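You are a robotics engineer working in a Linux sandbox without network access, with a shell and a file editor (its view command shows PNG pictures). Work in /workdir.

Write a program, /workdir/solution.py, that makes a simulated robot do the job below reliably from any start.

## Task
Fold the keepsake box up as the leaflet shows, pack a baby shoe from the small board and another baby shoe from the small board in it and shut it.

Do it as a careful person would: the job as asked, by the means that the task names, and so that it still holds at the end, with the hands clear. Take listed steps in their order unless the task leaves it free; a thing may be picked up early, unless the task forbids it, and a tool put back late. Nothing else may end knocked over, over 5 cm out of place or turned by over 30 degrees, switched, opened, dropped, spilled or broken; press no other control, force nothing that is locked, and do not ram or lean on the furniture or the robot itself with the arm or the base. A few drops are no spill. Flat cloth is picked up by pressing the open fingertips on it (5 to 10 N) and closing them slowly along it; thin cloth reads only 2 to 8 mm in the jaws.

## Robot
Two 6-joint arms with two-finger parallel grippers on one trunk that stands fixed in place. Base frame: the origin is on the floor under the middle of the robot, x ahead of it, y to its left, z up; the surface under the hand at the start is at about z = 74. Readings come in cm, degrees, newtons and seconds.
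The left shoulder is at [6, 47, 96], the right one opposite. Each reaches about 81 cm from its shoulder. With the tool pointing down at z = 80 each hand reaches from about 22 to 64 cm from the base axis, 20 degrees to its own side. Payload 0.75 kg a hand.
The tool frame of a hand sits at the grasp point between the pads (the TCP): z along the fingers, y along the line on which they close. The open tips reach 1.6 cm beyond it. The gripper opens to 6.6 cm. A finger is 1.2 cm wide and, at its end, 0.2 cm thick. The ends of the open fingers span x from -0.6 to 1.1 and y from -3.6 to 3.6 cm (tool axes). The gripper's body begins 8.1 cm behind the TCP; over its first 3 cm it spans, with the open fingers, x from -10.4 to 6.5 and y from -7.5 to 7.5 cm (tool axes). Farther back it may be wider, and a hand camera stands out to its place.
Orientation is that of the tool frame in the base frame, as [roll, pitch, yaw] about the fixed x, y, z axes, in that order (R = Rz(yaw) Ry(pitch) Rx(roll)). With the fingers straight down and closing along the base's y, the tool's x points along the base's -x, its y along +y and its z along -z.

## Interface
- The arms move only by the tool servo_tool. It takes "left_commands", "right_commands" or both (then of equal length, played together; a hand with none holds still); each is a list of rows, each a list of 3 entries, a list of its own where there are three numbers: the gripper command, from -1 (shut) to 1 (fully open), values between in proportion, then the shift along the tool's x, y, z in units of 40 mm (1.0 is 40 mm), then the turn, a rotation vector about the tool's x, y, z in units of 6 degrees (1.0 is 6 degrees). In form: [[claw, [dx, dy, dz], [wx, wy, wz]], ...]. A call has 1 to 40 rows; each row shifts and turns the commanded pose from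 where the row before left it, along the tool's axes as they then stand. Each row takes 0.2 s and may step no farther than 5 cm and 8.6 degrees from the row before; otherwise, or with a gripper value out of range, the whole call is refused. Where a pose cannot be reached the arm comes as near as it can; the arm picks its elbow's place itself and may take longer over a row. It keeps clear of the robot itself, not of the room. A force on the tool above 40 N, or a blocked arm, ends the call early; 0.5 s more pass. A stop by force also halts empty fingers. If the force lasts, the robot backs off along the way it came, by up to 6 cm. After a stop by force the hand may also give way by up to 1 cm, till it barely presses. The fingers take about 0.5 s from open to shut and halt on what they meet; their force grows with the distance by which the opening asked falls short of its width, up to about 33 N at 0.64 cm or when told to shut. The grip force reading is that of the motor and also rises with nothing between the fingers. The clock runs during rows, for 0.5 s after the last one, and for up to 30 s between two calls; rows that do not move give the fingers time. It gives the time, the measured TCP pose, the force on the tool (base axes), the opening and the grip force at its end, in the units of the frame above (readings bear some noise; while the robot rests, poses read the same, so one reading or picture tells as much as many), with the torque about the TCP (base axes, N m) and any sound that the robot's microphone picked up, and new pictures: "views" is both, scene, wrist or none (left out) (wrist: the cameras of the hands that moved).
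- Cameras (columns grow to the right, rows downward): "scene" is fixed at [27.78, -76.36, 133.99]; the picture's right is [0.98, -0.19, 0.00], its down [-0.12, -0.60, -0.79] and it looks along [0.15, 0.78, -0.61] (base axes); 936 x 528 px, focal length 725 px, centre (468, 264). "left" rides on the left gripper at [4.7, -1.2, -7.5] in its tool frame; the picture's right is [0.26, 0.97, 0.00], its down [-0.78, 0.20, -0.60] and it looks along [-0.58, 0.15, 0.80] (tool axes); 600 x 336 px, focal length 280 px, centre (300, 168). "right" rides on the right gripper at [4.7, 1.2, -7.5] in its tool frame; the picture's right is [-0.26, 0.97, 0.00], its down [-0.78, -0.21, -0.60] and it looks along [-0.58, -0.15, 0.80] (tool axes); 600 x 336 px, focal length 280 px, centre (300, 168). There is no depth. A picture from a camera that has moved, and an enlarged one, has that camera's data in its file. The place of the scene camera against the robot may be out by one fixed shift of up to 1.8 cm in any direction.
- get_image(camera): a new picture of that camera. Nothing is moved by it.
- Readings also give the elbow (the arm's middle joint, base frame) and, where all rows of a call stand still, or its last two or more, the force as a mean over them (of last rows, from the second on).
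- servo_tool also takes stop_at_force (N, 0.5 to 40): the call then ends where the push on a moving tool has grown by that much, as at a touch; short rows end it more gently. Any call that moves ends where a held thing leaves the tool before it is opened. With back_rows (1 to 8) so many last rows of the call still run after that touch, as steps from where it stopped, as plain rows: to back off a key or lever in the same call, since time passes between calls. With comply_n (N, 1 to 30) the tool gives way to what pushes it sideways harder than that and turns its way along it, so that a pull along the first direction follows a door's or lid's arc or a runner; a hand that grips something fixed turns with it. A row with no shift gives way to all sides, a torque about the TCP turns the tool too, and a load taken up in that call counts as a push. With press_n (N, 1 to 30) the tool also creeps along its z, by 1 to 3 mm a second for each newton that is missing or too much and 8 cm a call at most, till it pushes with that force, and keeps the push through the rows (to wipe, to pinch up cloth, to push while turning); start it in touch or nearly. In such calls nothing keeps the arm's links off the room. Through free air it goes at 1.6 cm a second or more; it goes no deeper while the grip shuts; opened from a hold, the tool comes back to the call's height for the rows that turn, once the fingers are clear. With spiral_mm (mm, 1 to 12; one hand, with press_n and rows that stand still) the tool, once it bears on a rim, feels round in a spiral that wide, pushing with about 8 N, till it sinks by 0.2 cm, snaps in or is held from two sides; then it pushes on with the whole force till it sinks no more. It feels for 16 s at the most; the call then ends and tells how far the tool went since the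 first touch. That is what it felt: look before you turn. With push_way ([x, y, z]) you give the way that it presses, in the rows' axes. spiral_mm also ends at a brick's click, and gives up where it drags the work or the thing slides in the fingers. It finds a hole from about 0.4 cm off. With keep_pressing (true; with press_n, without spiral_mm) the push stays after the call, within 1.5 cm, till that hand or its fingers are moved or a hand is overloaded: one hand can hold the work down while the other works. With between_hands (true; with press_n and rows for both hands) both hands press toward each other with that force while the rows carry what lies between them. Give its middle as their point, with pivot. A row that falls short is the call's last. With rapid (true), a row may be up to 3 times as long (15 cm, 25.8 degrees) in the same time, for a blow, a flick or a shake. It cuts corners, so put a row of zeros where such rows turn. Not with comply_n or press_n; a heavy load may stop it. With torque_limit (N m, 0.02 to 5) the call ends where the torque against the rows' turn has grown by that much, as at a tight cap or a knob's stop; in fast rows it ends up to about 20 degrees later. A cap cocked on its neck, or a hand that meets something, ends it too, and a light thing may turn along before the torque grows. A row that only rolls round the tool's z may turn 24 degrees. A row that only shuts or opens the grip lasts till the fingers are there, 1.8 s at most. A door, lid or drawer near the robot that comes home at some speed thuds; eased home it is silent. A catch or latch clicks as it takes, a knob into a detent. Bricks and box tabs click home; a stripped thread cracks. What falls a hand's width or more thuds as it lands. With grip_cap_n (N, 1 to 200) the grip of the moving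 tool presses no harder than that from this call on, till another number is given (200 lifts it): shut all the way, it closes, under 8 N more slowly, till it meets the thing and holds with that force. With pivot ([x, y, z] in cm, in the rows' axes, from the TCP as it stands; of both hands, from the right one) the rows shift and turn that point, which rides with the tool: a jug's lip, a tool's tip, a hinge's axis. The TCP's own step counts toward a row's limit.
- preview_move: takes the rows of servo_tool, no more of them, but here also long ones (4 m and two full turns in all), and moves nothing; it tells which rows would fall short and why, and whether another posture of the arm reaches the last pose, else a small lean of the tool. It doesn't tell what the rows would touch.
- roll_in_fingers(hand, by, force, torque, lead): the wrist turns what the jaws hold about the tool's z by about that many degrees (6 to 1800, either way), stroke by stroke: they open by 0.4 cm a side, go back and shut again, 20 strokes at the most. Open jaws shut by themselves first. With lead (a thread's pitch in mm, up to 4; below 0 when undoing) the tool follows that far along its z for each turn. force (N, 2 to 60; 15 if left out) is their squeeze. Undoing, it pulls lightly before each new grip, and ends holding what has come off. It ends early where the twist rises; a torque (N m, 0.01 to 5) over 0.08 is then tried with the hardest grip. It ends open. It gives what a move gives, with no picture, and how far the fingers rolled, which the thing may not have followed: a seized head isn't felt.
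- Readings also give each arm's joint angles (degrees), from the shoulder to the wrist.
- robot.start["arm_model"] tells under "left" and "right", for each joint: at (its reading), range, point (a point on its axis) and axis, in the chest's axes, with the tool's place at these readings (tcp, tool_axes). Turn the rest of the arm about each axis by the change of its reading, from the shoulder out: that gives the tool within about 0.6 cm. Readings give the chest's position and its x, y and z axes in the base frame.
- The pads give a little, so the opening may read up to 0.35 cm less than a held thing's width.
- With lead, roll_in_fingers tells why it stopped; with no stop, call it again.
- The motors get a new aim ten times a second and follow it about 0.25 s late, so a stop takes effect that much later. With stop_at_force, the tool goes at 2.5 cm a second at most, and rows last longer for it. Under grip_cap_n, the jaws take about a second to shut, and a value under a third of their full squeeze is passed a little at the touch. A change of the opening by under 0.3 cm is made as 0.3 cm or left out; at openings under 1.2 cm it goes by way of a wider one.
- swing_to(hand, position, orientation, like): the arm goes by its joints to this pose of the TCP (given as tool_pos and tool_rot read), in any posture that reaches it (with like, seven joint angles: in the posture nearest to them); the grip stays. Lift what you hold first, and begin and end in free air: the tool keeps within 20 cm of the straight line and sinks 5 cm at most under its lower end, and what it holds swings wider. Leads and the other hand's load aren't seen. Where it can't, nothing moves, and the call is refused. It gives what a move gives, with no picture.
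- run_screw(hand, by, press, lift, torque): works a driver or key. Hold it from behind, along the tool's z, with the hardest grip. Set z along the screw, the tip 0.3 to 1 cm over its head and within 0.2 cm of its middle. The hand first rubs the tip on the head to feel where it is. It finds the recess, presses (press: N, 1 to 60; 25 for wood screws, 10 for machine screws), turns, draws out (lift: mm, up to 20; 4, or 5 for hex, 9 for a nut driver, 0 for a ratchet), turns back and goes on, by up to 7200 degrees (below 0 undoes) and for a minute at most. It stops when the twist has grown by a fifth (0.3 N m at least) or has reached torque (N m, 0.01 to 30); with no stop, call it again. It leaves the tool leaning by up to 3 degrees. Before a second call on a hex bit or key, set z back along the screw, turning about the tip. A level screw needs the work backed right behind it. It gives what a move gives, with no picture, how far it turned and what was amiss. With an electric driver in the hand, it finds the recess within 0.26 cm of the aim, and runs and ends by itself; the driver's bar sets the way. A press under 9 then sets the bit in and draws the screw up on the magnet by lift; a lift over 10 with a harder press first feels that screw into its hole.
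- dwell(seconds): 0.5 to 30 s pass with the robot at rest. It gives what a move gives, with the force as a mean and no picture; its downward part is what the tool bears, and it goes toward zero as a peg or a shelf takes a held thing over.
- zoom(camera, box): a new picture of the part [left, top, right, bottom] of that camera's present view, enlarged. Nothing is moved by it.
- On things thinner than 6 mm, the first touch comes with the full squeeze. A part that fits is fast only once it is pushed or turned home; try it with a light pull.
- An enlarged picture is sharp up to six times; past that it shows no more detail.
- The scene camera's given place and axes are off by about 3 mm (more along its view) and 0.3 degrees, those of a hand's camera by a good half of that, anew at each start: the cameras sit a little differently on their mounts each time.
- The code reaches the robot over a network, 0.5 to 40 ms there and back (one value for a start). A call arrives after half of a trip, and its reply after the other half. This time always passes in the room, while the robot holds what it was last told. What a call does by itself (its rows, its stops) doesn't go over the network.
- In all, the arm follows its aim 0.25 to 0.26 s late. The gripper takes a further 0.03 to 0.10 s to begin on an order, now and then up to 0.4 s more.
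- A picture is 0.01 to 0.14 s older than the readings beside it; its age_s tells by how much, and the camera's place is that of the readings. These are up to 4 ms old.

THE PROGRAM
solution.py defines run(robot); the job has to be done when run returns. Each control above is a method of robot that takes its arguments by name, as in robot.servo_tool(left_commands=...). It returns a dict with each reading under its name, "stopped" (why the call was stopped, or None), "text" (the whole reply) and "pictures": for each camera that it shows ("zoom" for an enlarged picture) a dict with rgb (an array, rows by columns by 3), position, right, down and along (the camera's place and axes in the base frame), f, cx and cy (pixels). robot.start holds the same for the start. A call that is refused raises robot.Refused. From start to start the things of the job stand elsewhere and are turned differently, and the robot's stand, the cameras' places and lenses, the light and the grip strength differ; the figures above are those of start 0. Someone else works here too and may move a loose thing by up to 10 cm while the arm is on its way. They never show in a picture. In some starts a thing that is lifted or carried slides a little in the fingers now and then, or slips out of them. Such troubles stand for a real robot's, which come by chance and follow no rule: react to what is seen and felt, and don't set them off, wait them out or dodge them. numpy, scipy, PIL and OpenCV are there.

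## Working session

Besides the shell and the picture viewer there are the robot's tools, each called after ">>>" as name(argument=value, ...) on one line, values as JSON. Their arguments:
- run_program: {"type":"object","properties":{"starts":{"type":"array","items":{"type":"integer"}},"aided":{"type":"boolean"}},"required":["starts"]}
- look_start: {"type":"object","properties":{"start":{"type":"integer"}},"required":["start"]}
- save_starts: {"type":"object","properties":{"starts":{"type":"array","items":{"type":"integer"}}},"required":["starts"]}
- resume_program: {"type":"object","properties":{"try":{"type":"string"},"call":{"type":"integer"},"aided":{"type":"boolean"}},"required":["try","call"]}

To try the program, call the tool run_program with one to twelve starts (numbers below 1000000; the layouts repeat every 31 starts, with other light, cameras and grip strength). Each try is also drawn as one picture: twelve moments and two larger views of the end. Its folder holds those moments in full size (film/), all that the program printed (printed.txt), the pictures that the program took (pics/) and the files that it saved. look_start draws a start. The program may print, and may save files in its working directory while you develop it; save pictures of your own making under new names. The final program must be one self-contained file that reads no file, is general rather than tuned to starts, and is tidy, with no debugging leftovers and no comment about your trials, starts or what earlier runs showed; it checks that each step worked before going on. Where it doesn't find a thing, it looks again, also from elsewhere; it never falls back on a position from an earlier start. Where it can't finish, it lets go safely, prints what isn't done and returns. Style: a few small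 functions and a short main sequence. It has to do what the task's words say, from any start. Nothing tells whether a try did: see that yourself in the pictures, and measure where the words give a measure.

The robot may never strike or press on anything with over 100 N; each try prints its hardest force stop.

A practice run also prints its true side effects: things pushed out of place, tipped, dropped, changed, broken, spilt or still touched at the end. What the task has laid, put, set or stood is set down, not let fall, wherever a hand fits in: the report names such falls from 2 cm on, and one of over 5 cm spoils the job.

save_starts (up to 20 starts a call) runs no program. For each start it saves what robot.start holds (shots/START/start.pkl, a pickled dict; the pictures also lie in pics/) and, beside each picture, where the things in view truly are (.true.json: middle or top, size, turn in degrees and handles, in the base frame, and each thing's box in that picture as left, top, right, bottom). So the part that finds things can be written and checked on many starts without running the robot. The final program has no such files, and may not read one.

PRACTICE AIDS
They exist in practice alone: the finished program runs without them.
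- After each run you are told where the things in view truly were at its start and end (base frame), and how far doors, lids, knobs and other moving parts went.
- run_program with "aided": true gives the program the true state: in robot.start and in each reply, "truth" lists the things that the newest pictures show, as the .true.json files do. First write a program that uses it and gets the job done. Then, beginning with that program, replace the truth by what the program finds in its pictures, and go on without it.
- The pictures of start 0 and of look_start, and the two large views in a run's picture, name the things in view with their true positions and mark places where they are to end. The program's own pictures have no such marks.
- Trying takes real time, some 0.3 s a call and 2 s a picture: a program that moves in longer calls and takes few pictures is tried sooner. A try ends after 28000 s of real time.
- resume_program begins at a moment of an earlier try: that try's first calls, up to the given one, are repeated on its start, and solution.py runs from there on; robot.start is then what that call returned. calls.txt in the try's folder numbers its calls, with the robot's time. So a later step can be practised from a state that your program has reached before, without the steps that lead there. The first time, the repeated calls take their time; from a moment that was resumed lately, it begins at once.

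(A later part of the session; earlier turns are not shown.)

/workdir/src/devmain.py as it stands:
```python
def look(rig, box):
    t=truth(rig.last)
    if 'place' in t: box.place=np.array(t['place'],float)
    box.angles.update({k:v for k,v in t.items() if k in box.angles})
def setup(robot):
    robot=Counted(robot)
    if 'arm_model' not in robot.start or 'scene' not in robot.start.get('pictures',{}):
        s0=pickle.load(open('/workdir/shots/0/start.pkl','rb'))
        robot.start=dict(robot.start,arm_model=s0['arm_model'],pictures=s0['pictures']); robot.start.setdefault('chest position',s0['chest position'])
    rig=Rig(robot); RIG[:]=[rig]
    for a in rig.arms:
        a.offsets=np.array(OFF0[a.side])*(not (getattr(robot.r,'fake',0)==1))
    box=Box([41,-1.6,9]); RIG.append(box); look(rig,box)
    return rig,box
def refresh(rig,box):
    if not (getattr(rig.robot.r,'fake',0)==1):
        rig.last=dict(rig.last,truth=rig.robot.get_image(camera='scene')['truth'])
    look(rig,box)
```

```bash
cd /workdir; ls; ls src dev; wc -l src/*.py; cat dev/b.sh
```

```text
dev
pics
runs
shots
solution.py
src
start0
tmp
dev:
b.sh
base.py
e1.py
e2.py
e3.py
e4.py
e5.py
e6.py
e7.py
e8.py
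fake.py
fit0.py
fit1.py
geom.py
mk.sh
mont.py

src:
core.py
devhead.py
devmain.py
m1.py
model.py
steps.py
x1.py
x2.py
x3.py
  237 src/core.py
   34 src/devhead.py
   18 src/devmain.py
    5 src/m1.py
   62 src/model.py
  239 src/steps.py
   23 src/x1.py
   41 src/x2.py
   17 src/x3.py
  676 total
#!/bin/bash
cd /workdir; cat src/core.py src/model.py src/devhead.py src/steps.py src/devmain.py "$@" > solution.py; python3 -c "import solution"
```

```bash
cd /workdir; cat src/core.py src/model.py
```

```text
import cv2
import numpy as np
from scipy.ndimage import map_coordinates
from scipy.optimize import least_squares
from scipy.spatial.transform import Rotation

X, Y, UP = np.eye(3)
TABLE = 74.0
OPEN = 6.6
TIP = np.array([0.3, 0, 1.6])                    # middle of the shut fingertips, tool frame
LAG = np.array([.25, .48, .41, .14, .1, .25])    # degrees by which friction holds each joint back
GIVE = np.array([.7, .2, .28, .7, .42, 2.])      # degrees by which each joint yields per N m
JOINTS = [0, 1, 3, 4, 5, 6]


class Failure(Exception):
    """A step of the job could not be completed."""


# ---------------------------------------------------------------- geometry

def unit(v):
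    return np.asarray(v, float) / np.linalg.norm(v)


def rot(v):
    """Rotation matrix of a rotation vector in degrees."""
    return cv2.Rodrigues(np.radians(np.asarray(v, float)))[0]


def rotvec(R):
    return Rotation.from_matrix(R).as_rotvec(degrees=True)


def pose(p, R=np.eye(3)):
    T = np.eye(4)
    T[:3, :3], T[:3, 3] = R, p
    return T


def about(point, v):
    """Turn by the rotation vector v about an axis through point."""
    R = rot(v)
    return pose(point - R @ point, R)


def apply(T, p):
    return np.asarray(p, float) @ T[:3, :3].T + T[:3, 3]


def frame(z, x):
    """Tool orientation with the fingers along z and the hand camera on the side x."""
    z = unit(z)
    x = unit(x - z * np.dot(x, z))
    return np.column_stack([x, np.cross(z, x), z])


def leaning(toward, degrees, camera):
    """Fingers down, the wrist leaning toward a level direction."""
    return rot(degrees * np.cross(UP, unit(toward))) @ frame(-UP, camera)


def tool(p, R, offset=0):
    """TCP pose that puts the fingertips, or a point offset from them, at p."""
    return pose(np.asarray(p, float) - R @ (TIP + offset), R)


def blend(A, B, s):
    turn = rotvec(A[:3, :3].T @ B[:3, :3])
    return pose(A[:3, 3] + s * (B[:3, 3] - A[:3, 3]), A[:3, :3] @ rot(s * turn))


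def gap(A, B):
    """Distance and angle between two poses."""
    return np.linalg.norm(B[:3, 3] - A[:3, 3]), np.linalg.norm(rotvec(A[:3, :3].T @ B[:3, :3]))


# ---------------------------------------------------------------- arms

class Chain:
    """Kinematics of one arm."""

    def __init__(self, start, side):
        model, chest = start['arm_model'][side], np.array(start['chest position'])
        self.at = np.array(model['at'])[JOINTS]
        self.limits = np.array(model['range'])[JOINTS].T
        self.points = np.array(model['point'])[JOINTS] + chest
        self.axes = np.array([unit(model['axis'][i]) for i in JOINTS])
        axes = Rotation.from_matrix(np.transpose(model['tool_axes'])).as_matrix()
        self.home = pose(model['tcp'] + chest, axes)

    def jacobian(self, q):
        T, points, axes = np.eye(4), [], []
        for point, axis, angle in zip(self.points, self.axes, q - self.at):
            points.append(apply(T, point))
            axes.append(T[:3, :3] @ axis)
            T = T @ about(point, axis * angle)
        T = T @ self.home
        return T, np.vstack([np.cross(axes, T[:3, 3] - points).T, np.transpose(axes)])

    def forward(self, q):
        return self.jacobian(q)[0]

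    def inverse(self, G, q):
        """Joint angles near q for the pose G, and the miss that remains."""
        for _ in range(40):
            T, J = self.jacobian(q)
            error = np.r_[G[:3, 3] - T[:3, 3], 20 * cv2.Rodrigues(G[:3, :3] @ T[:3, :3].T)[0].ravel()]
            if np.abs(error).max() < 2e-3:
                break
            J[3:] *= 20
            step = np.degrees(np.linalg.solve(J.T @ J + .3 * np.eye(6), J.T @ error))
            q = np.clip(q + step * min(1, 25 / np.abs(step).max()), *self.limits)
        return q, np.abs(error).max()

    def solve(self, G):
        """Joint angles for the pose G with the elbow up and the wrist bent down."""
        out = G[:3, 3] - 20 * G[:3, 2] - self.points[1]
        waist = self.axes[0][2] * np.degrees(np.arctan2(out[1], out[0]))
        spin = rotvec(frame(G[:3, 2], -out * [1, 1, 0] - 30 * UP).T @ G[:3, :3])[2]
        tries = [self.inverse(G, np.array([waist, 25, 80, 0, 60, np.clip(s * spin, -170, 170)])) for s in (1, -1)]
        return min(tries, key=lambda t: (t[1] > .05, t[0][4] < 0, abs(t[0][3])))


class Arm:
    """Queues the rows of one arm, with allowance for its joint offsets, friction and give."""

    def __init__(self, rig, side):
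        self.rig, self.side = rig, side
        self.sign = 1 if side == 'left' else -1
        self.chain = Chain(rig.start, side)
        self.offsets = np.zeros(6)
        self.width = self.reading('grip_width')
        self.free = True
        self.rows = []
        self.reset()

    def reset(self):
        self.way, self.bend, self.load = np.zeros(6), np.zeros(6), np.zeros(3)
        self.aim = self.joints()

    def reading(self, name):
        return self.rig.last[f'{self.side}_{name}']

    def joints(self):
        """Joint readings, refined by the finer reading of the TCP."""
        q = np.array(self.reading('joint angles'))[JOINTS]
        T, J = self.chain.jacobian(q)
        J, error = J[:3], self.reading('tool_pos') - T[:3, 3]
        return q + np.degrees(J.T @ np.linalg.solve(J @ J.T + 10 * np.eye(3), error))

    def pose(self):
        return self.chain.forward(self.joints() + self.offsets)

    def goal(self):
        return self.chain.forward(self.aim + self.offsets)

    def command(self):
        lag = LAG + [0, .008 * self.aim[1], 0, 0, 0, 0]
        return self.chain.forward(self.aim + self.bend + lag * self.way)

    def row(self, q, load, width):
        T, J = self.chain.jacobian(q)
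        bend = GIVE * (J.T @ np.r_[load, np.cross(T[:3, :3] @ TIP, load)]) / 100
        before, q = self.command(), q - self.offsets
        self.way = np.clip(self.way + (q + bend - self.aim - self.bend) / .06, -1, 1)
        self.aim, self.bend, self.load, self.width = q, bend, load, width
        D = np.linalg.inv(before) @ self.command()
        claw = min(1., 2 * width / OPEN - 1)
        self.rows.append([claw, (D[:3, 3] / 4).tolist(), (rotvec(D[:3, :3]) / 6).tolist()])

    def to(self, G, load=None, width=None, step=2.5, turn=5, rows=1):
        """Queue a straight move; load is the force that the fingertips exert at its end."""
        A, load0, width0 = self.goal(), self.load, self.width
        load = load0 if load is None else load * np.ones(3)
        width = width0 if width is None else width
        distance, angle = gap(A, G)
        count = max(rows, int(max(distance / step, angle / turn, np.linalg.norm(load - load0) / 4)) + 1)
        for s in np.arange(1, count + 1) / count:
            q, miss = self.chain.inverse(blend(A, G, s), self.aim + self.offsets)
            if miss > .5:
                raise Failure(f'the {self.side} hand cannot reach {np.round(G[:3, 3])}')
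            self.row(q, load0 + s * (load - load0), width0 + s * (width - width0))
        return self

    def shift(self, by, **how):
        return self.to(pose(by) @ self.goal(), **how)

    def stay(self, **how):
        return self.to(self.goal(), **how)

    def swing(self, G, width=None):
        """Queue a move by the joints through free air."""
        q0, (q1, miss) = self.aim + self.offsets, self.chain.solve(G)
        if miss > .5:
            raise Failure(f'the {self.side} hand cannot reach {np.round(G[:3, 3])}')
        path = np.linspace(q0, q1, 21)
        poses = [self.chain.forward(q) for q in path]
        steps = np.array([gap(a, b) for a, b in zip(poses, poses[1:])]) / [3.2, 6]
        cost = np.r_[0, np.cumsum(np.maximum(steps.max(1), np.abs(q1 - q0).max() / 160 + 1e-6))]
        for c in np.linspace(0, cost[-1], int(cost[-1]) + 2)[1:]:
            s = np.interp(c, cost, np.linspace(0, 1, 21))
            self.row(q0 + s * (q1 - q0), np.zeros(3), self.width if width is None else width)
        return self

    def go(self, **options):
        return self.rig.go(**options)


class Rig:
    """Both arms and the cameras."""

    def __init__(self, robot):
        self.robot = robot
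        self.start = self.last = robot.start
        self.left, self.right = self.arms = Arm(self, 'left'), Arm(self, 'right')

    def go(self, **options):
        """Play the queued rows of both arms together; False if the move was stopped."""
        moving = [arm for arm in self.arms if arm.rows]
        count = max(len(arm.rows) for arm in moving)
        rows = {}
        for arm in moving:
            still = [arm.rows[-1][0], [0, 0, 0], [0, 0, 0]]
            rows[f'{arm.side}_commands'], arm.rows = arm.rows + [still] * (count - len(arm.rows)), []
        for i in range(0, count, 40):
            self.last = self.robot.servo_tool(**{key: r[i:i + 40] for key, r in rows.items()}, **options)
            if self.last['stopped']:
                for arm in moving:
                    arm.reset()
                return False
        for arm in moving:
            if arm.free and not arm.load.any():
                arm.aim = arm.joints()
        return True


# ---------------------------------------------------------------- the box
# Flat blank, base in the middle: x leads to the far side wall, y to the front wall.

CARD = 0.3


def mirrored(half):
    return half + [(-x, y) for x, y in half[::-1]]


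def blank_panels():
    """Each panel's parent, a point of its crease, the way out from the crease, and its outline."""
    panels = {
        'base': (None, None, None, mirrored([(8.15, 8.15), (8.15, -8.15)])),
        'front': ('base', (0, 8.15), Y, mirrored([(8.28, 13.66), (8.28, 8.15)])),
        'top': ('front', (0, 13.66), Y, mirrored([(7.9, 14.34), (7.9, 13.66)])),
        'inner': ('top', (0, 14.34), Y, mirrored([(7.57, 19.78), (7.9, 14.34)])),
        'back': ('base', (0, -8.15), -Y, mirrored([(8.28, -8.15), (8.28, -13.66)])),
        'lid': ('back', (0, -13.66), -Y, mirrored([(7.8, -13.66), (7.8, -28.97)])),
        'flap': ('lid', (0, -28.97), -Y, mirrored([(7.4, -28.97), (6.1, -33.5)])),
    }
    wing = [(7.8, -14.2), (9, -14.4), (10.3, -15.7), (11.5, -17.3), (12.45, -19.2), (12.45, -26.3), (7.8, -28.1)]
    ear = [(8.48, 7.8), (8.48, 13.75), (12.4, 13.75), (13.45, 11.9), (13.45, 7.8)]
    for side, s in (('far', 1), ('near', -1)):
        wall = [(8.15, 7.8), (13.65, 7.8), (13.65, -7.8), (8.15, -7.8)]
        panels[f'{side} wall'] = ('base', (s * 8.15, 0), s * X, [(s * x, y) for x, y in wall])
        panels[f'{side} wing'] = ('lid', (s * 7.8, -22.75), s * X, [(s * x, y) for x, y in wing])
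        for end, e in (('front', 1), ('back', -1)):
            outline = [(s * x, e * y) for x, y in ear]
            panels[f'{side} {end} ear'] = (f'{side} wall', (s * 11, e * 7.8), e * Y, outline)
    return panels


PANELS = blank_panels()


def placed(x, y, yaw):
    return pose([x, y, TABLE], rot(yaw * UP))


def crease(name):
    """A point of a panel's crease, the way out from it and the panel's length, in the flat blank."""
    _, point, out, outline = PANELS[name]
    return np.array([*point, CARD / 2]), out, np.max((np.array(outline) - point) @ out[:2])


class Box:
    """Where the box stands (x, y, yaw) and how far each crease is folded."""

    def __init__(self, place):
        self.place = np.array(place, float)
        self.angles = {name: 0. for name in PANELS if name != 'base'}

    def frame(self, name='base', angle=None):
        """Takes points of a panel from the flat blank to the robot's frame."""
        if name == 'base':
            return placed(*self.place)
        parent, point, out, _ = PANELS[name]
        angle = self.angles[name] if angle is None else angle
        return self.frame(parent) @ about(np.array([*point, CARD / 2]), angle * np.cross(out, UP))
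```

```bash
cd /workdir; cat src/devhead.py src/steps.py src/devmain.py src/m1.py src/x2.py
```

```text
import pickle, os
np.set_printoptions(precision=1, suppress=True, linewidth=200)
NAMES={'right side':'near wall','left side':'far wall','right front ear':'near front ear','left front ear':'far front ear','right back ear':'near back ear','left back ear':'far back ear','front wall':'front','wall top':'top','inner wall':'inner','back wall':'back','lid':'lid','right lid wing':'near wing','left lid wing':'far wing','lid flap':'flap'}
OFF0 = {'left': [1.27,0.15,-0.12,-2.45,-1.14,-0.21], 'right': [-0.8,-0.15,-0.03,1.72,0.93,-2.71]}
def truth(r):
    o={}
    for t in r.get('truth') or []:
        if 'now' in t: o[NAMES[t['name'][13:]]]=t['now']
        if t['name']=='keepsake box': o['place']=[*t['centre'][:2],(t['yaw']+360)%360-180]; o['tilt']=t['tilt']
    return o
def short(o): return ' '.join(f"{''.join(w[0] for w in k.split()) if ' ' in k else k}{'g' if 'wing' in k else ''}={v:.0f}" for k,v in o.items() if k!='place' and abs(v)>.9)+f" {o.get('place')}"
RIG=[]
def log(tag,arm=None,box=None,only=None):
    r=RIG[0].last; s=''; t=truth(r)
    if only: t={k:v for k,v in t.items() if k in only or k in('place','tilt')}
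    if arm: s=f"{apply(np.linalg.inv(box.frame())@arm.pose(),TIP)} F{np.array(arm.reading('ft_force'))} w{arm.reading('grip_width')}"
    print(f"#{RIG[0].robot.n}",tag,s,short(t))
def snap(name,P=None,half=22,cam='scene'):
    rig=RIG[0]
    if (getattr(rig.robot.r,'fake',0)==1): return
    if cam!='scene': c=rig.robot.get_image(camera=cam)['pictures'][cam]
    else:
        c=rig.start['pictures']['scene']; D=np.array(P)-c['position']; d=D@c['along']; x,y=D@c['right']/d*c['f']+c['cx'],D@c['down']/d*c['f']+c['cy']; w=half*c['f']/d
        c=rig.robot.zoom(camera='scene',box=[int(v) for v in (max(0,x-w),max(0,y-w*.56),min(936,x+w),min(528,y+w*.56))])['pictures']['zoom']
    cv2.imwrite(name+'.png',c['rgb'][...,::-1])
class Counted:
    def __init__(s,r): s.r=r; s.n=0; s.start=r.start; s.Refused=r.Refused
    def __getattr__(s,k):
        def f(**a):
            s.n+=1; o=getattr(s.r,k)(**a)
            if o.get('stopped'): print('STOP',s.n,o['stopped'][:150])
            elif k=='servo_tool' and 'short' in o['text']: print('SHORT',s.n,[l for l in o['text'].split('\n') if 'short' in l][0][:200])
            return o
        return f
# ---------------------------------------------------------------- basic moves

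CREASE_TORQUE = 23.     # N cm at which a long crease yields


def hover(arm, G, width, height=8):
    """Queue a move to a place above the pose G."""
    return arm.swing(pose(height * UP) @ G, width)


def withdraw(arm, height=8):
    """Queue a move off the work, straight up."""
    if arm.load.any():
        arm.stay(load=0)
    arm.free = True
    return arm.shift(height * UP, step=1.5)


def park(arm):
    """Queue a move to the arm's own side, clear of the other arm."""
    return arm.swing(tool([36, arm.sign * 27, TABLE + 20], leaning(arm.sign * Y, 10, arm.sign * Y)))


def press(arm, G, force):
    """Queue a gentle landing at the pose G that ends with the given push."""
    arm.to(pose(1.5 * UP) @ G, step=2).to(pose(.1 * UP) @ G, step=.5)
    return arm.stay(load=-force * UP, rows=3)


def touching(arm, p):
    """Pose of the shut fingertips at p, leaning toward the shoulder as far as the reach demands."""
    home = (arm.chain.points[1] - p) * [1, 1, 0]
    lean = np.degrees(np.arcsin(np.clip((np.linalg.norm(home) - 46) / 22, 0, .7)))
    return tool(p, leaning(home, lean, home))


def hold(box, arm, spot, lean=None, force=13):
    """Press the shut fingertips on a spot of the flat card; with a lean, they leave room for the other hand."""
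    B = box.frame()
    p, side = apply(B, [*spot, CARD]), arm.sign * B[:3, 1]
    G = touching(arm, p) if lean is None else tool(p, leaning(side, lean, -side))
    press(hover(arm, G, 0), G, force)
    return arm


def slide(rig, box, place, spots, force=12):
    """Drag the box to a place under the fingertips; spots maps each arm to its spot."""
    for arm, spot in spots.items():
        hold(box, arm, spot, force=force)
    rig.go()
    start, change = box.place, place - box.place
    count = int(max(np.linalg.norm(change[:2]) / 3, abs(change[2]) / 8)) + 1
    lead = {arm: np.zeros(3) for arm in spots}
    for s in [*np.arange(1, count + 1) / count, 1]:
        box.place = start + s * change
        goals = {arm: apply(box.frame(), [*spot, CARD + .1]) for arm, spot in spots.items()}
        for arm, p in goals.items():
            arm.to(touching(arm, p + lead[arm]), rows=4)
        rig.go()
        for arm, p in goals.items():
            lead[arm] += np.clip(p - apply(arm.pose(), TIP), -1, 1) * [1, 1, 0]
    for arm in spots:
        arm.shift((apply(arm.pose(), TIP) - apply(arm.goal(), TIP)) * [1, 1, 0])


# ---------------------------------------------------------------- folding

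def raise_flap(box, arm, name, lean, along, length=None, camera=-1, upto=90):
    """Hook one finger under the edge of a panel that lies on the table, and swing it upright.

    One corner of the fingertip lifts the cut edge by friction while the hand rolls toward `lean`,
    so that the other corner gets under the card.
    """
    point, out, span = crease(name)
    span = length or span
    B = box.frame()
    hinge = apply(B, (point + along * lean) * [1, 1, 0])
    out, lean = B[:3, :3] @ out, B[:3, :3] @ lean
    upright = frame(-UP, camera * lean)
    corner = upright.T @ (OPEN / 2 * out - .5 * lean)

    def radial(angle):
        return rot(angle * np.cross(out, UP)) @ out

    def hand(p, tilt, roll, yaw):
        R = rot(yaw * np.cross(lean, out)) @ rot(tilt * np.cross(UP, out)) @ rot(roll * np.cross(UP, lean))
        return tool(p, R @ upright, corner)

    G = hand(hinge + (span + 1) * out, 8, 0, 18)
    press(hover(arm, G, OPEN), G, 1.5).go(); log('down', arm, box, [name])
    hinge[2] = apply(arm.pose(), TIP + corner)[2]
    arm.free = False
    arm.to(hand(hinge + span * out, 8, 0, 18), load=-2 * out, step=.3).stay(load=-6 * out, rows=3).go()
    cm = np.degrees(1 / span)
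    stages = [  # the panel's angle, tilt, roll and yaw of the hand, push toward the crease, inset, moves
        (0, 8, 0, 18, 6, 0, 0), (.15 * cm, 8, 0, 18, 6, 0, 1), (.65 * cm, 8, 26, 18, 6, 0, 6), (.7 * cm, 13, 26, -7, 6, 0, 3),
        (2 * cm, 17, 16, -7, 6, 0, 5), (35, 17, 16, 0, 5, 0, 4), (55, 15, 16, 0, 2, .1, 3), (upto, 3, 16, 0, 0, 1, 4)]
    lead = 0
    for before, after in zip(stages, stages[1:]):
        for angle, tilt, roll, yaw, push, inset, _ in np.linspace(before, after, after[-1] + 1)[1:]:
            p, onward = hinge + (span - inset) * radial(angle), radial(angle + 90)
            load = min(1, angle / 20) * CREASE_TORQUE / span * onward - push * radial(angle)
            arm.to(hand(p + lead * onward, tilt, roll, yaw), load=load, step=.6, turn=3, rows=2).go()
            lead = np.clip(lead + .7 * (p - apply(arm.pose(), TIP + corner)) @ onward, -1, 1.2)
        log(f'arc{angle:.0f} lead{lead:.2f} r{(apply(arm.pose(), TIP + corner) - p) @ radial(angle):.2f}', arm, box, [name,'top','inner'])
    arm.to(hand(hinge + (span - .5) * radial(50), 3, 16, 0), load=0, step=1)
    withdraw(arm).go()
    box.angles[name] = 60


def overfold(target):
    """The angle to which a crease is bent so that it springs back to the target."""
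    return (target + 17) / .85 + 5


def crease_to(box, arm, name, target, spot, fingers, camera, start=None):
    """Take a standing panel in the jaws and bend it about its crease, so that it rests at the target.

    The spot, the fingers' way and the side of the hand's camera are given in the flat blank.
    """
    grip = tool([*spot, CARD / 2], frame(fingers, camera))
    start = box.angles[name] if start is None else start
    jaws = box.frame(name, start) @ grip
    middle = apply(box.frame(name), np.array([*spot, CARD / 2]) - 1.6 * unit(fingers)) - apply(jaws, TIP - [0, 0, 1.6])
    around = pose(middle * [1, 1, 0]) @ jaws
    hover(arm, around, OPEN).to(around, step=1.5).go()
    arm.stay().go(); log('around', arm, box, [name])
    arm.free = False
    arm.to(jaws, width=0, rows=8).stay(rows=2).go(); log('clamp', arm, box, [name])
    peak = overfold(target)
    for angle in np.linspace(start, peak, int(abs(peak - start) / 5) + 2)[1:]:
        arm.to(box.frame(name, angle) @ grip, turn=6)
    arm.go(); log(f'peak{peak:.0f}', arm, box, [name])
    for angle in np.linspace(peak, target, 8)[1:]:
        arm.to(box.frame(name, angle) @ grip, turn=6)
    arm.stay(width=3, rows=3).go(); log('open', arm, box, [name])
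    withdraw(arm).go(); log('rest', arm, box, [name])
    box.angles[name] = target


def stand_wall(box, arm, name, target, along):
    """Bend a raised side wall or lid flap to its angle, holding it from above."""
    point, out, span = crease(name)
    lean = -Y if out[0] else -X
    spot = point + along * lean + (span - 3.2) * out
    crease_to(box, arm, name, target, spot[:2], -out, lean, 90)


def fold_ear(box, arm, side, end):
    s, e = (1 if side == 'far' else -1), (1 if end == 'front' else -1)
    crease_to(box, arm, f'{side} {end} ear', 83, (s * 10.5, e * 11.2), -s * X - .2 * (s > 0) * e * Y, s * e * Y)


def roll_over(rig, box):
    """Turn the top of the front wall in over the ears and pinch it until its tabs click into the floor."""
    arm, B = rig.left, box.frame()

    def hand(outer, inner):
        outer, inner = np.array([0, *outer]), np.array([0, *inner])
        across = unit(outer - inner)
        G = tool((outer + inner) / 2, frame(np.cross(across, X), -X))
        return dict(G=B @ G, width=np.linalg.norm(outer - inner))

    def inner_tip(angle, reach=4.2):
        a = np.radians(angle)
        return np.array([8.1 - reach * np.sin(a) - min(angle, 150) / 150 * .7, 5.8 + reach * np.cos(a)])

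    def push(angle):
        a = np.radians(angle)
        return B[:3, :3] @ [0, -5 * np.cos(a) + 2.5 * np.sin(a), -5 * np.sin(a) - 2.5 * np.cos(a)]

    first = hand((18.5, 4.6), (15.3, 9.5))
    hover(arm, first['G'], first['width']).go()
    arm.to(**first).go()
    arm.to(**hand((11.6, 5), (8.4, 10)), load=-2 * B[:3, 1] - 1.5 * UP, step=1).go(); log('up', arm, box, ['front', 'top', 'inner'])
    for angle, outer in ((22, (9.8, 4.7)), (45, (8.5, 4.2)), (68, (8.4, 4)), (90, (8.4, 4))):
        arm.to(**hand(outer, inner_tip(angle)), load=push(angle), step=.7, turn=3).go(); log(f'over{angle}', arm, box, ['front', 'top', 'inner','far wall','near wall','far front ear','near front ear'])
    snap('over90', apply(B, [0, 5, 4]), 16)
    park(withdraw(rig.right, 12)).go()
    for angle, outer in ((115, (8.4, 3.6)), (140, (8.4, 2.6)), (160, (8.4, 1.9))):
        arm.to(**hand(outer, inner_tip(angle)), load=-UP * (170 - angle) / 15, step=.7, turn=3).go(); log(f'over{angle}', arm, box, ['front', 'top', 'inner','far wall','near wall','far front ear','near front ear'])
    snap('over160', apply(B, [0, 5, 4]), 16)
    arm.free = False
    arm.to(hand((8.4, 1.6), (7.3, 1.6))['G'], width=0, load=0, rows=5).stay(rows=3).go(); log('pinch', arm, box); print(rig.last['text'][:300])
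    arm.stay(width=4, rows=3).go(); log('open', arm, box)
    withdraw(arm, 10).go(); log('open', arm, box)
    box.angles.update(front=90, top=90, inner=90)


def drag(rig, box, place, front=11):
    left, right = rig.arms
    for _ in range(3):
        if np.all(np.abs(box.place - place) < [.8, 1.2, 3.5]):
            return
        B = placed(*(box.place + place) / 2)
        spots = {arm: (np.clip(36 - apply(B, [0, v, 0])[0], -4, 4), v) for arm, v in ((left, front), (right, -19))}
        slide(rig, box, np.array(place, float), spots)
        park(withdraw(right)); park(withdraw(left)).go(); look(rig, box); log('slid')


def fold_sides(rig, box):
    left, right = rig.arms
    drag(rig, box, [35, -9, 0])
    hold(box, left, (0, 1.5), 30).go()
    raise_flap(box, right, 'far wall', -Y, 2)
    park(withdraw(left)).go(); look(rig, box)
    stand_wall(box, right, 'far wall', 86, 0)
    park(right).go(); look(rig, box)
    drag(rig, box, [41, -9.5, -12])
    hold(box, right, (1, -2), 30).go()
    raise_flap(box, left, 'near wall', Y, 2)
    park(left); park(withdraw(right)).go(); look(rig, box)
    stand_wall(box, right, 'near wall', 86, 0)
    park(right).go(); look(rig, box)


def fold_ears(rig, box):
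    left, right = rig.arms
    drag(rig, box, [35.5, -4.5, 0])
    for arm, other, end, v in ((right, left, 'back', 11), (left, right, 'front', -17)):
        hold(box, other, (0, v), 15, 10).go()
        look(rig, box)
        for side in ('far', 'near'):
            fold_ear(box, arm, side, end)
        park(arm); park(withdraw(other)).go()
    look(rig, box)


def fold_front(rig, box):
    left, right = rig.arms
    drag(rig, box, [39, -8.5, 0], 15)
    hold(box, right, (0, -1.5), 22).go()
    look(rig, box)
    raise_flap(box, left, 'front', -X, 0, length=11.63, camera=1)
    look(rig, box)
    roll_over(rig, box)
    park(left).go(); look(rig, box)


def look(rig, box):
    t=truth(rig.last)
    if 'place' in t: box.place=np.array(t['place'],float)
    box.angles.update({k:v for k,v in t.items() if k in box.angles})
def setup(robot):
    robot=Counted(robot)
    if 'arm_model' not in robot.start or 'scene' not in robot.start.get('pictures',{}):
        s0=pickle.load(open('/workdir/shots/0/start.pkl','rb'))
        robot.start=dict(robot.start,arm_model=s0['arm_model'],pictures=s0['pictures']); robot.start.setdefault('chest position',s0['chest position'])
    rig=Rig(robot); RIG[:]=[rig]
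    for a in rig.arms:
        a.offsets=np.array(OFF0[a.side])*(not (getattr(robot.r,'fake',0)==1))
    box=Box([41,-1.6,9]); RIG.append(box); look(rig,box)
    return rig,box
def refresh(rig,box):
    if not (getattr(rig.robot.r,'fake',0)==1):
        rig.last=dict(rig.last,truth=rig.robot.get_image(camera='scene')['truth'])
    look(rig,box)
def run(robot):
    rig,box=setup(robot)
    park(rig.left); park(rig.right).go(); refresh(rig,box)
    fold_sides(rig,box); log('SIDES')
    fold_ears(rig,box); log('EARS')
def ang(name): 
    return truth(RIG[0].last).get(name,-99)
def trial(box,arm,name,lean,along,path,camera=-1,gain=.7,down=1.5,verbose=0,land=.1):
    point,out,span=crease(name); B=box.frame()
    hinge=apply(B,(point+along*lean)*[1,1,0]); out,lean=B[:3,:3]@out,B[:3,:3]@lean
    upright=frame(-UP,camera*lean)
    mid=upright.T@(OPEN/2*out); half=upright.T@(.5*lean)
    def low(T): return min(apply(T,TIP+mid+half)[2],apply(T,TIP+mid-half)[2])
    def hand(p,tilt,roll,yaw):
        R=rot(yaw*np.cross(lean,out))@rot(tilt*np.cross(UP,out))@rot(roll*np.cross(UP,lean))@upright
        G=tool(p,R,mid)
        return pose((p[2]-low(G))*UP)@G
    edge=hinge+span*out; s=''
    _,t,r,y,push,_=path[0]
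    G=hand(edge+1*out,t,r,y)
    arm.swing(pose(3*UP)@G,OPEN).to(pose(1.5*UP)@G).to(pose(land*UP)@G,step=.5).stay(load=-down*UP,rows=3).go(); z0=low(arm.pose()); s+=f'z0={z0-TABLE:.2f} Fz{arm.reading("ft_force")[2]:.0f} '
    edge[2]=z0; arm.free=False
    arm.to(hand(edge,t,r,y),load=-2*out,step=.3).stay(load=-push*out,rows=3).go()
    lead=0
    for P0,P1 in zip(path,path[1:]):
        for k,(h,t,r,y,push,_) in enumerate(np.linspace(P0,P1,P1[-1]+1)[1:]):
            arm.to(hand(edge+(h+lead)*UP-out*(h+.3)**2/11,t,r,y),load=-push*out,turn=3,rows=2).go()
            T=arm.pose(); z=low(T)-z0; lead+=gain*(h-z)
            if verbose or k==P1[-1]-1: s+=f'[{z*100:.0f} o{(ang(name)*.096-z)*100:.0f} r{(apply(T,TIP+mid)-edge)@out*100:.0f}]'
        if verbose: s+='|'
    arm.to(hand(edge+1*out+h*UP,t,r,y),load=0,step=.5); withdraw(arm,3).go()
    print(s,f'end{ang(name):.1f}'); look(RIG[0],box)
    if ang(name)>.2:
        G=hand(edge-1.2*out+.3*UP,5,10,0); arm.to(pose(1.5*UP)@G).to(G,load=-3*UP,rows=3); withdraw(arm,3).go()
def P(t0=4,y0=11,r1=24,t1=10,y1=-9,push=8,h=.11,r0=0,n0=1,t2=14,n=5,r2=4):
    return [(0,t0,r0,y0,push,0),(.06,t0,r0,y0,push,n0),(h,t0,r1,y0,push,n),(h,t1,r1,y1,push,2),(h,t1,r2,y1,push,n-1),(h,t1,r2,y0,push,2),(h,t2,r1,y0,push,n-1),(.25,t2,r1,0,push,2)]
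def run(robot):
    rig,box=setup(robot); left,right=rig.arms
    for kw,k2 in [({},{})]*5+[(dict(push=10),{})]*4:
        print(kw,end=' '); trial(box,right,'far wall',-Y,2,P(**kw),**k2)
    print(box.place)
    park(right); withdraw(left).go(); look(rig,box)
    drag(rig,box,[41,-9.5,-12]); hold(box,right,(1,-2),30).go(); look(rig,box)
    for kw,k2 in [({},{})]*5+[(dict(push=10),{})]*4:
        print(kw,end=' '); trial(box,left,'near wall',Y,2,P(**kw),**k2)
    print(box.place)
```

View /workdir/start0/pics/000_scene.png

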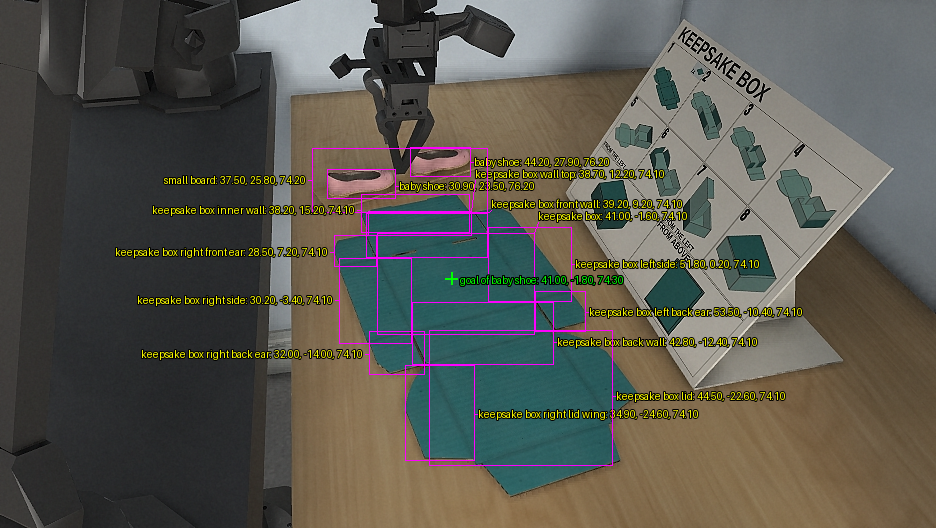

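```bash
cd /workdir; cat dev/fake.py; ls runs | tail -8; cat shots/0/pics/*scene*.true.json 2>/dev/null | head -c 3000; ls shots/0 shots/0/pics
```

```text
import sys,pickle,numpy as np,importlib,io,contextlib
sys.path.insert(0,'/workdir'); sys.path.insert(0,'/workdir/dev')
import solution as S
from scipy.spatial import cKDTree
import itertools
def hullpts(a,b,n=6):
    out=[]
    for s in np.linspace(0,1,n):
        x0,x1,y0,y1,z=np.array(a)*(1-s)+np.array(b)*s
        for x in np.linspace(x0,x1,max(2,int(abs(x1-x0)/1.)+1)):
            for y in np.linspace(y0,y1,max(2,int(abs(y1-y0)/1.)+1)): out.append((x,y,z))
    return np.array(out)
def hand(w,side):
    s=1 if side=='right' else -1; P={}
    for f in (1,-1):
        P[f'finger{f}']=np.vstack([hullpts((-.2,.8,f*w/2,f*(w/2+.25),1.6),(-2.4,2.8,f*(w/2+.5),f*(w/2+2.9),-4.1),8),hullpts((-2.4,2.8,f*(w/2+.5),f*(w/2+2.9),-4.1),(-2.4,2.8,f*(w/2+.5),f*(w/2+2.9),-8.1),4)])
    P['rail']=hullpts((-2.6,2.6,-7.5,7.5,-8.1),(-2.6,2.6,-7.5,7.5,-10.6),3)
    P['body']=hullpts((-3,3,-3,3,-10.6),(-3,3,-3,3,-23),10)
    P['cam']=hullpts((3.4,6.5,s*1.2-1.3,s*1.2+1.3,-7.2),(3.4,6.5,s*1.2-1.3,s*1.2+1.3,-10.2),3)
    P['mount']=hullpts((-10.8,-2,-2.5,2.5,-8.3),(-10.8,-2,-2.5,2.5,-14),5)
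    return np.vstack(list(P.values())),np.concatenate([[k]*len(v) for k,v in P.items()])
class Fake:
    fake=1
    class Refused(Exception): pass
    def __init__(s,n,state=None):
        s.start=pickle.load(open(f'/workdir/shots/{n}/start.pkl','rb')); s.ch={a:S.Chain(s.start,a) for a in('left','right')}
        s.q={a:np.array(s.start[a+'_joint angles'])[S.JOINTS] for a in s.ch}; s.w={a:6.6 for a in s.ch}; s.T={a:s.ch[a].forward(s.q[a]) for a in s.ch}; s.n=0; s.t=0; s.trace=[]
        s.start=dict(s.start,**s.reply())
    def reply(s):
        r={'stopped':None,'text':''}
        for a in s.ch:
            r[a+'_tool_pos']=s.ch[a].forward(s.q[a])[:3,3]; r[a+'_joint angles']=np.insert(s.q[a],2,0); r[a+'_grip_width']=max(s.w[a],.3); r[a+'_ft_force']=np.zeros(3)
        return r
    def servo_tool(s,left_commands=None,right_commands=None,**o):
        s.n+=1; C={'left':left_commands,'right':right_commands}; W={}
        def warn(k,v,txt):
            if k not in W or v<W[k][0]: W[k]=(v,txt)
        n=len(left_commands or right_commands); s.t+=.2*n+.5
        for i in range(n):
            pts={}
            for a in s.ch:
                if C[a]:
                    c,d,r=C[a][i]; assert np.linalg.norm(d)*4<5 and np.linalg.norm(r)*6<8.6,(s.n,d,r)
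                    s.T[a]=s.T[a]@S.pose(np.array(d)*4,S.rot(np.array(r)*6)); s.w[a]=(c+1)*3.3
                    s.q[a],m=s.ch[a].inverse(s.T[a],s.q[a]); q=s.q[a]
                    if m>.1: warn(a+'miss',-m,f'{a} miss {m:.1f}')
                    if abs(q[4])<18: warn(a+'pitch',abs(q[4]),f'{a} pitch {q[4]:.0f}')
                    if abs(q[5])>168: warn(a+'roll',-abs(q[5]),f'{a} roll {q[5]:.0f}')
                    d=np.linalg.norm(s.T[a][:3,3]-20*s.T[a][:3,2]-s.ch[a].points[1])
                    if d>58: warn(a+'far',-d,f'{a} reach {d:.1f}')
                ar=[x for x in S.RIG[0].arms if x.side==a][0]
                T=s.ch[a].forward(s.q[a]-(ar.bend+S.LAG*ar.way)*1) if ar.load.any() else s.T[a]
                P,N=hand(s.w[a],a); P=S.apply(T,P); pts[a]=(P,N)
                if C[a]:
                    k=(P[:,0]<19)&(P[:,2]<84)
                    if k.any(): warn(a+'stand',P[k,0].min(),f'{a} {N[k][0]} near stand x={P[k,0].min():.1f} z={P[k,2].min():.1f}')
                    lf=51+(P[:,2]-74)*.5-P[:,0]; k=(lf<0)&(abs(P[:,1])<20)
                    if k.any(): warn(a+'leaf',lf[k].min(),f'{a} {N[k][0]} leaflet {lf[k].min():.1f}')
                    body=np.array(['finger' not in x for x in N])
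                    if P[body,2].min()<75.5: warn(a+'table',P[body,2].min(),f'{a} body z {P[body,2].min():.1f}')
                    k=(P[:,1]>17)&(P[:,2]<79)
                    if k.any(): warn(a+'shoe',P[k,2].min(),f'{a} {N[k][0]} in shoe zone y={P[k,1].max():.1f} z={P[k,2].min():.1f}')
            d,j=cKDTree(pts['left'][0]).query(pts['right'][0],distance_upper_bound=3); k=d.argmin()
            if d[k]<2.5: warn('hands',d[k],f"hands {d[k]:.1f} L.{pts['left'][1][j[k]]} R.{pts['right'][1][k]} row{i}/{n}")
        if W:
            f=sys._getframe(); st=[]
            while f:
                if f.f_code.co_filename.endswith('solution.py') and f.f_code.co_name not in('f','go','run'): st.append(f'{f.f_code.co_name}:{f.f_lineno}')
                f=f.f_back
            print('!!',s.n,'<'.join(st),'; '.join(v[1] for v in W.values()),file=sys.stderr)
        return s.reply()
if __name__=='__main__':
    f=Fake(int(sys.argv[1]) if len(sys.argv)>1 else 0)
    with contextlib.redirect_stdout(io.StringIO()) as o: S.run(f)
    print('calls',f.n,'time',f.t, o.getvalue().strip().split('\n')[-1][:200])
025_start0
026_start0
027_start0
028_start0
029_start0
029_start7
030_start0
031_start0
{"time_s": 0.0, "things": [{"name": "keepsake box", "centre": [41.0, -1.6, 74.1], "size": [16.3, 16.3, 0.3], "yaw": -171.0, "tilt": 0, "foot_top_z": [74.0, 74.3], "box": [377, 233, 534, 334]}, {"name": "baby shoe", "centre": [44.2, 27.9, 76.2], "size": [4.4, 10.7, 3.6], "yaw": -68.0, "tilt": 0, "foot_top_z": [74.4, 78.0], "box": [410, 147, 470, 176]}, {"name": "keepsake box inside", "top": [41.0, -1.8, 74.3], "size": [13.6, 12.6], "yaw": -171.0}, {"name": "baby shoe", "centre": [30.9, 23.5, 76.2], "size": [4.4, 10.7, 3.6], "yaw": -73.0, "tilt": 0, "foot_top_z": [74.4, 78.0], "box": [327, 169, 395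, 198]}, {"name": "keepsake box right side", "centre": [30.2, -3.4, 74.1], "moves": "turns", "axis": [-0.16, 0.99, 0.0], "pivot": [32.9, -2.9, 74.1], "now": -0.0, "shut_open": [90.0, 0.0], "box": [339, 258, 411, 343]}, {"name": "keepsake box right back ear", "centre": [32.0, -14.0, 74.1], "handles": [[32.8, -16.2, 74.1]], "moves": "turns", "axis": [-0.99, -0.16, 0.0], "pivot": [31.4, -11.1, 74.1], "now": 0.0, "shut_open": [90.0, 0.0], "box": [369, 331, 424, 374]}, {"name": "keepsake box back wall", "centre": [42.8, -12.4, 74.1], "moves": "turns", "axis": [-0.99, -0.16, 0.0], "pivot": [42.3, -9.6, 74.1], "now": -0.0, "shut_open": [90.0, 0.0], "box": [412, 302, 553, 364]}, {"name": "keepsake box right front ear", "centre": [28.5, 7.2, 74.1], "handles": [[28.5, 9.5, 74.1]], "moves": "turns", "axis": [0.99, 0.16, 0.0], "pivot": [28.9, 4.3, 74.1], "now": -0.0, "shut_open": [90.0, 0.0], "box": [334, 235, 376, 266]}, {"name": "keepsake box right lid wing", "centre": [34.9, -24.6, 74.1], "handles": [[33.3, -26.2, 74.1]], "moves": "turns", "axis": [-0.16, 0.99, 0.0], "pivot": [36.9, -23.9, 74.1], "now": 0.0, "shut_open": [90.0, 0.0], "box": [405, 365, 474, 460]}, {"name": "keepsake box lid", "centre": [44.5, -22.6, 74.1], "moves": "turns", "axis": [-0.99, -0.16, 0.0], "pivot": [43.2, -15.1, 74.1], "now": 0.0, "shut_open": [90.0, 0.0], "box": [429, 330, 612, 465]}, {"name": "keepsake box front wall", "centre": [39.2, 9.2, 74.1], "moves": "turns", "axis": [0.99, 0.16, 0.0], "pivot": [39.6, 6.5, 74.1], "now": -0.0, "shut_open": [90.0, 0.0], "box": [366, 213, 487, 257]}, {"name": "keepsake box left side", "centre": [51.8, 0.2, 74.1], "moves": "turns", "axis": [0.16, -0.99, 0.0], "pivot": [49.0, -0.2, 74.1], "now": -0.0, "shut_open": [90.0, 0.0], "box": [488, 227, 571, 301]}, {"name":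 "keepsake box left back ear", "centre": [53.5, -10.4, 74.1], "handles": [[52.8, -12.8, 74.1]], "moves": "turns", "axis": [-0.99, -0.16, 0.0], "pivot": [53.1, -7.5, 74.1], "now": 0.0, "shut_open": [90.0, 0.0], "box": [535, 291, 585, 331]}, {"name": "keepsake box wall top", "centre": [38.7, 12.2, 74.1], "moves": "turns", "axis": [0.99, 0.16, 0.0], "pivot": [38.7, 11.9, 74.1], "now": -0.0, "shut_open": [90.0, 0.0], "box": [368, 211, 471, 235]}, {"name": "small board", "centre": [37.5, 25.8, 74.2], "size": [7.0, 28.0, 0.4], "yaw": -71.0, "tilt": 0, "foot_top_z": [74.0, 74.4], "box": [312, 148shots/0:
pics
start.pkl

shots/0/pics:
000_left.json
000_left.png
000_left.true.json
000_right.json
000_right.png
000_right.true.json
000_scene.json
000_scene.png
000_scene.true.json
```

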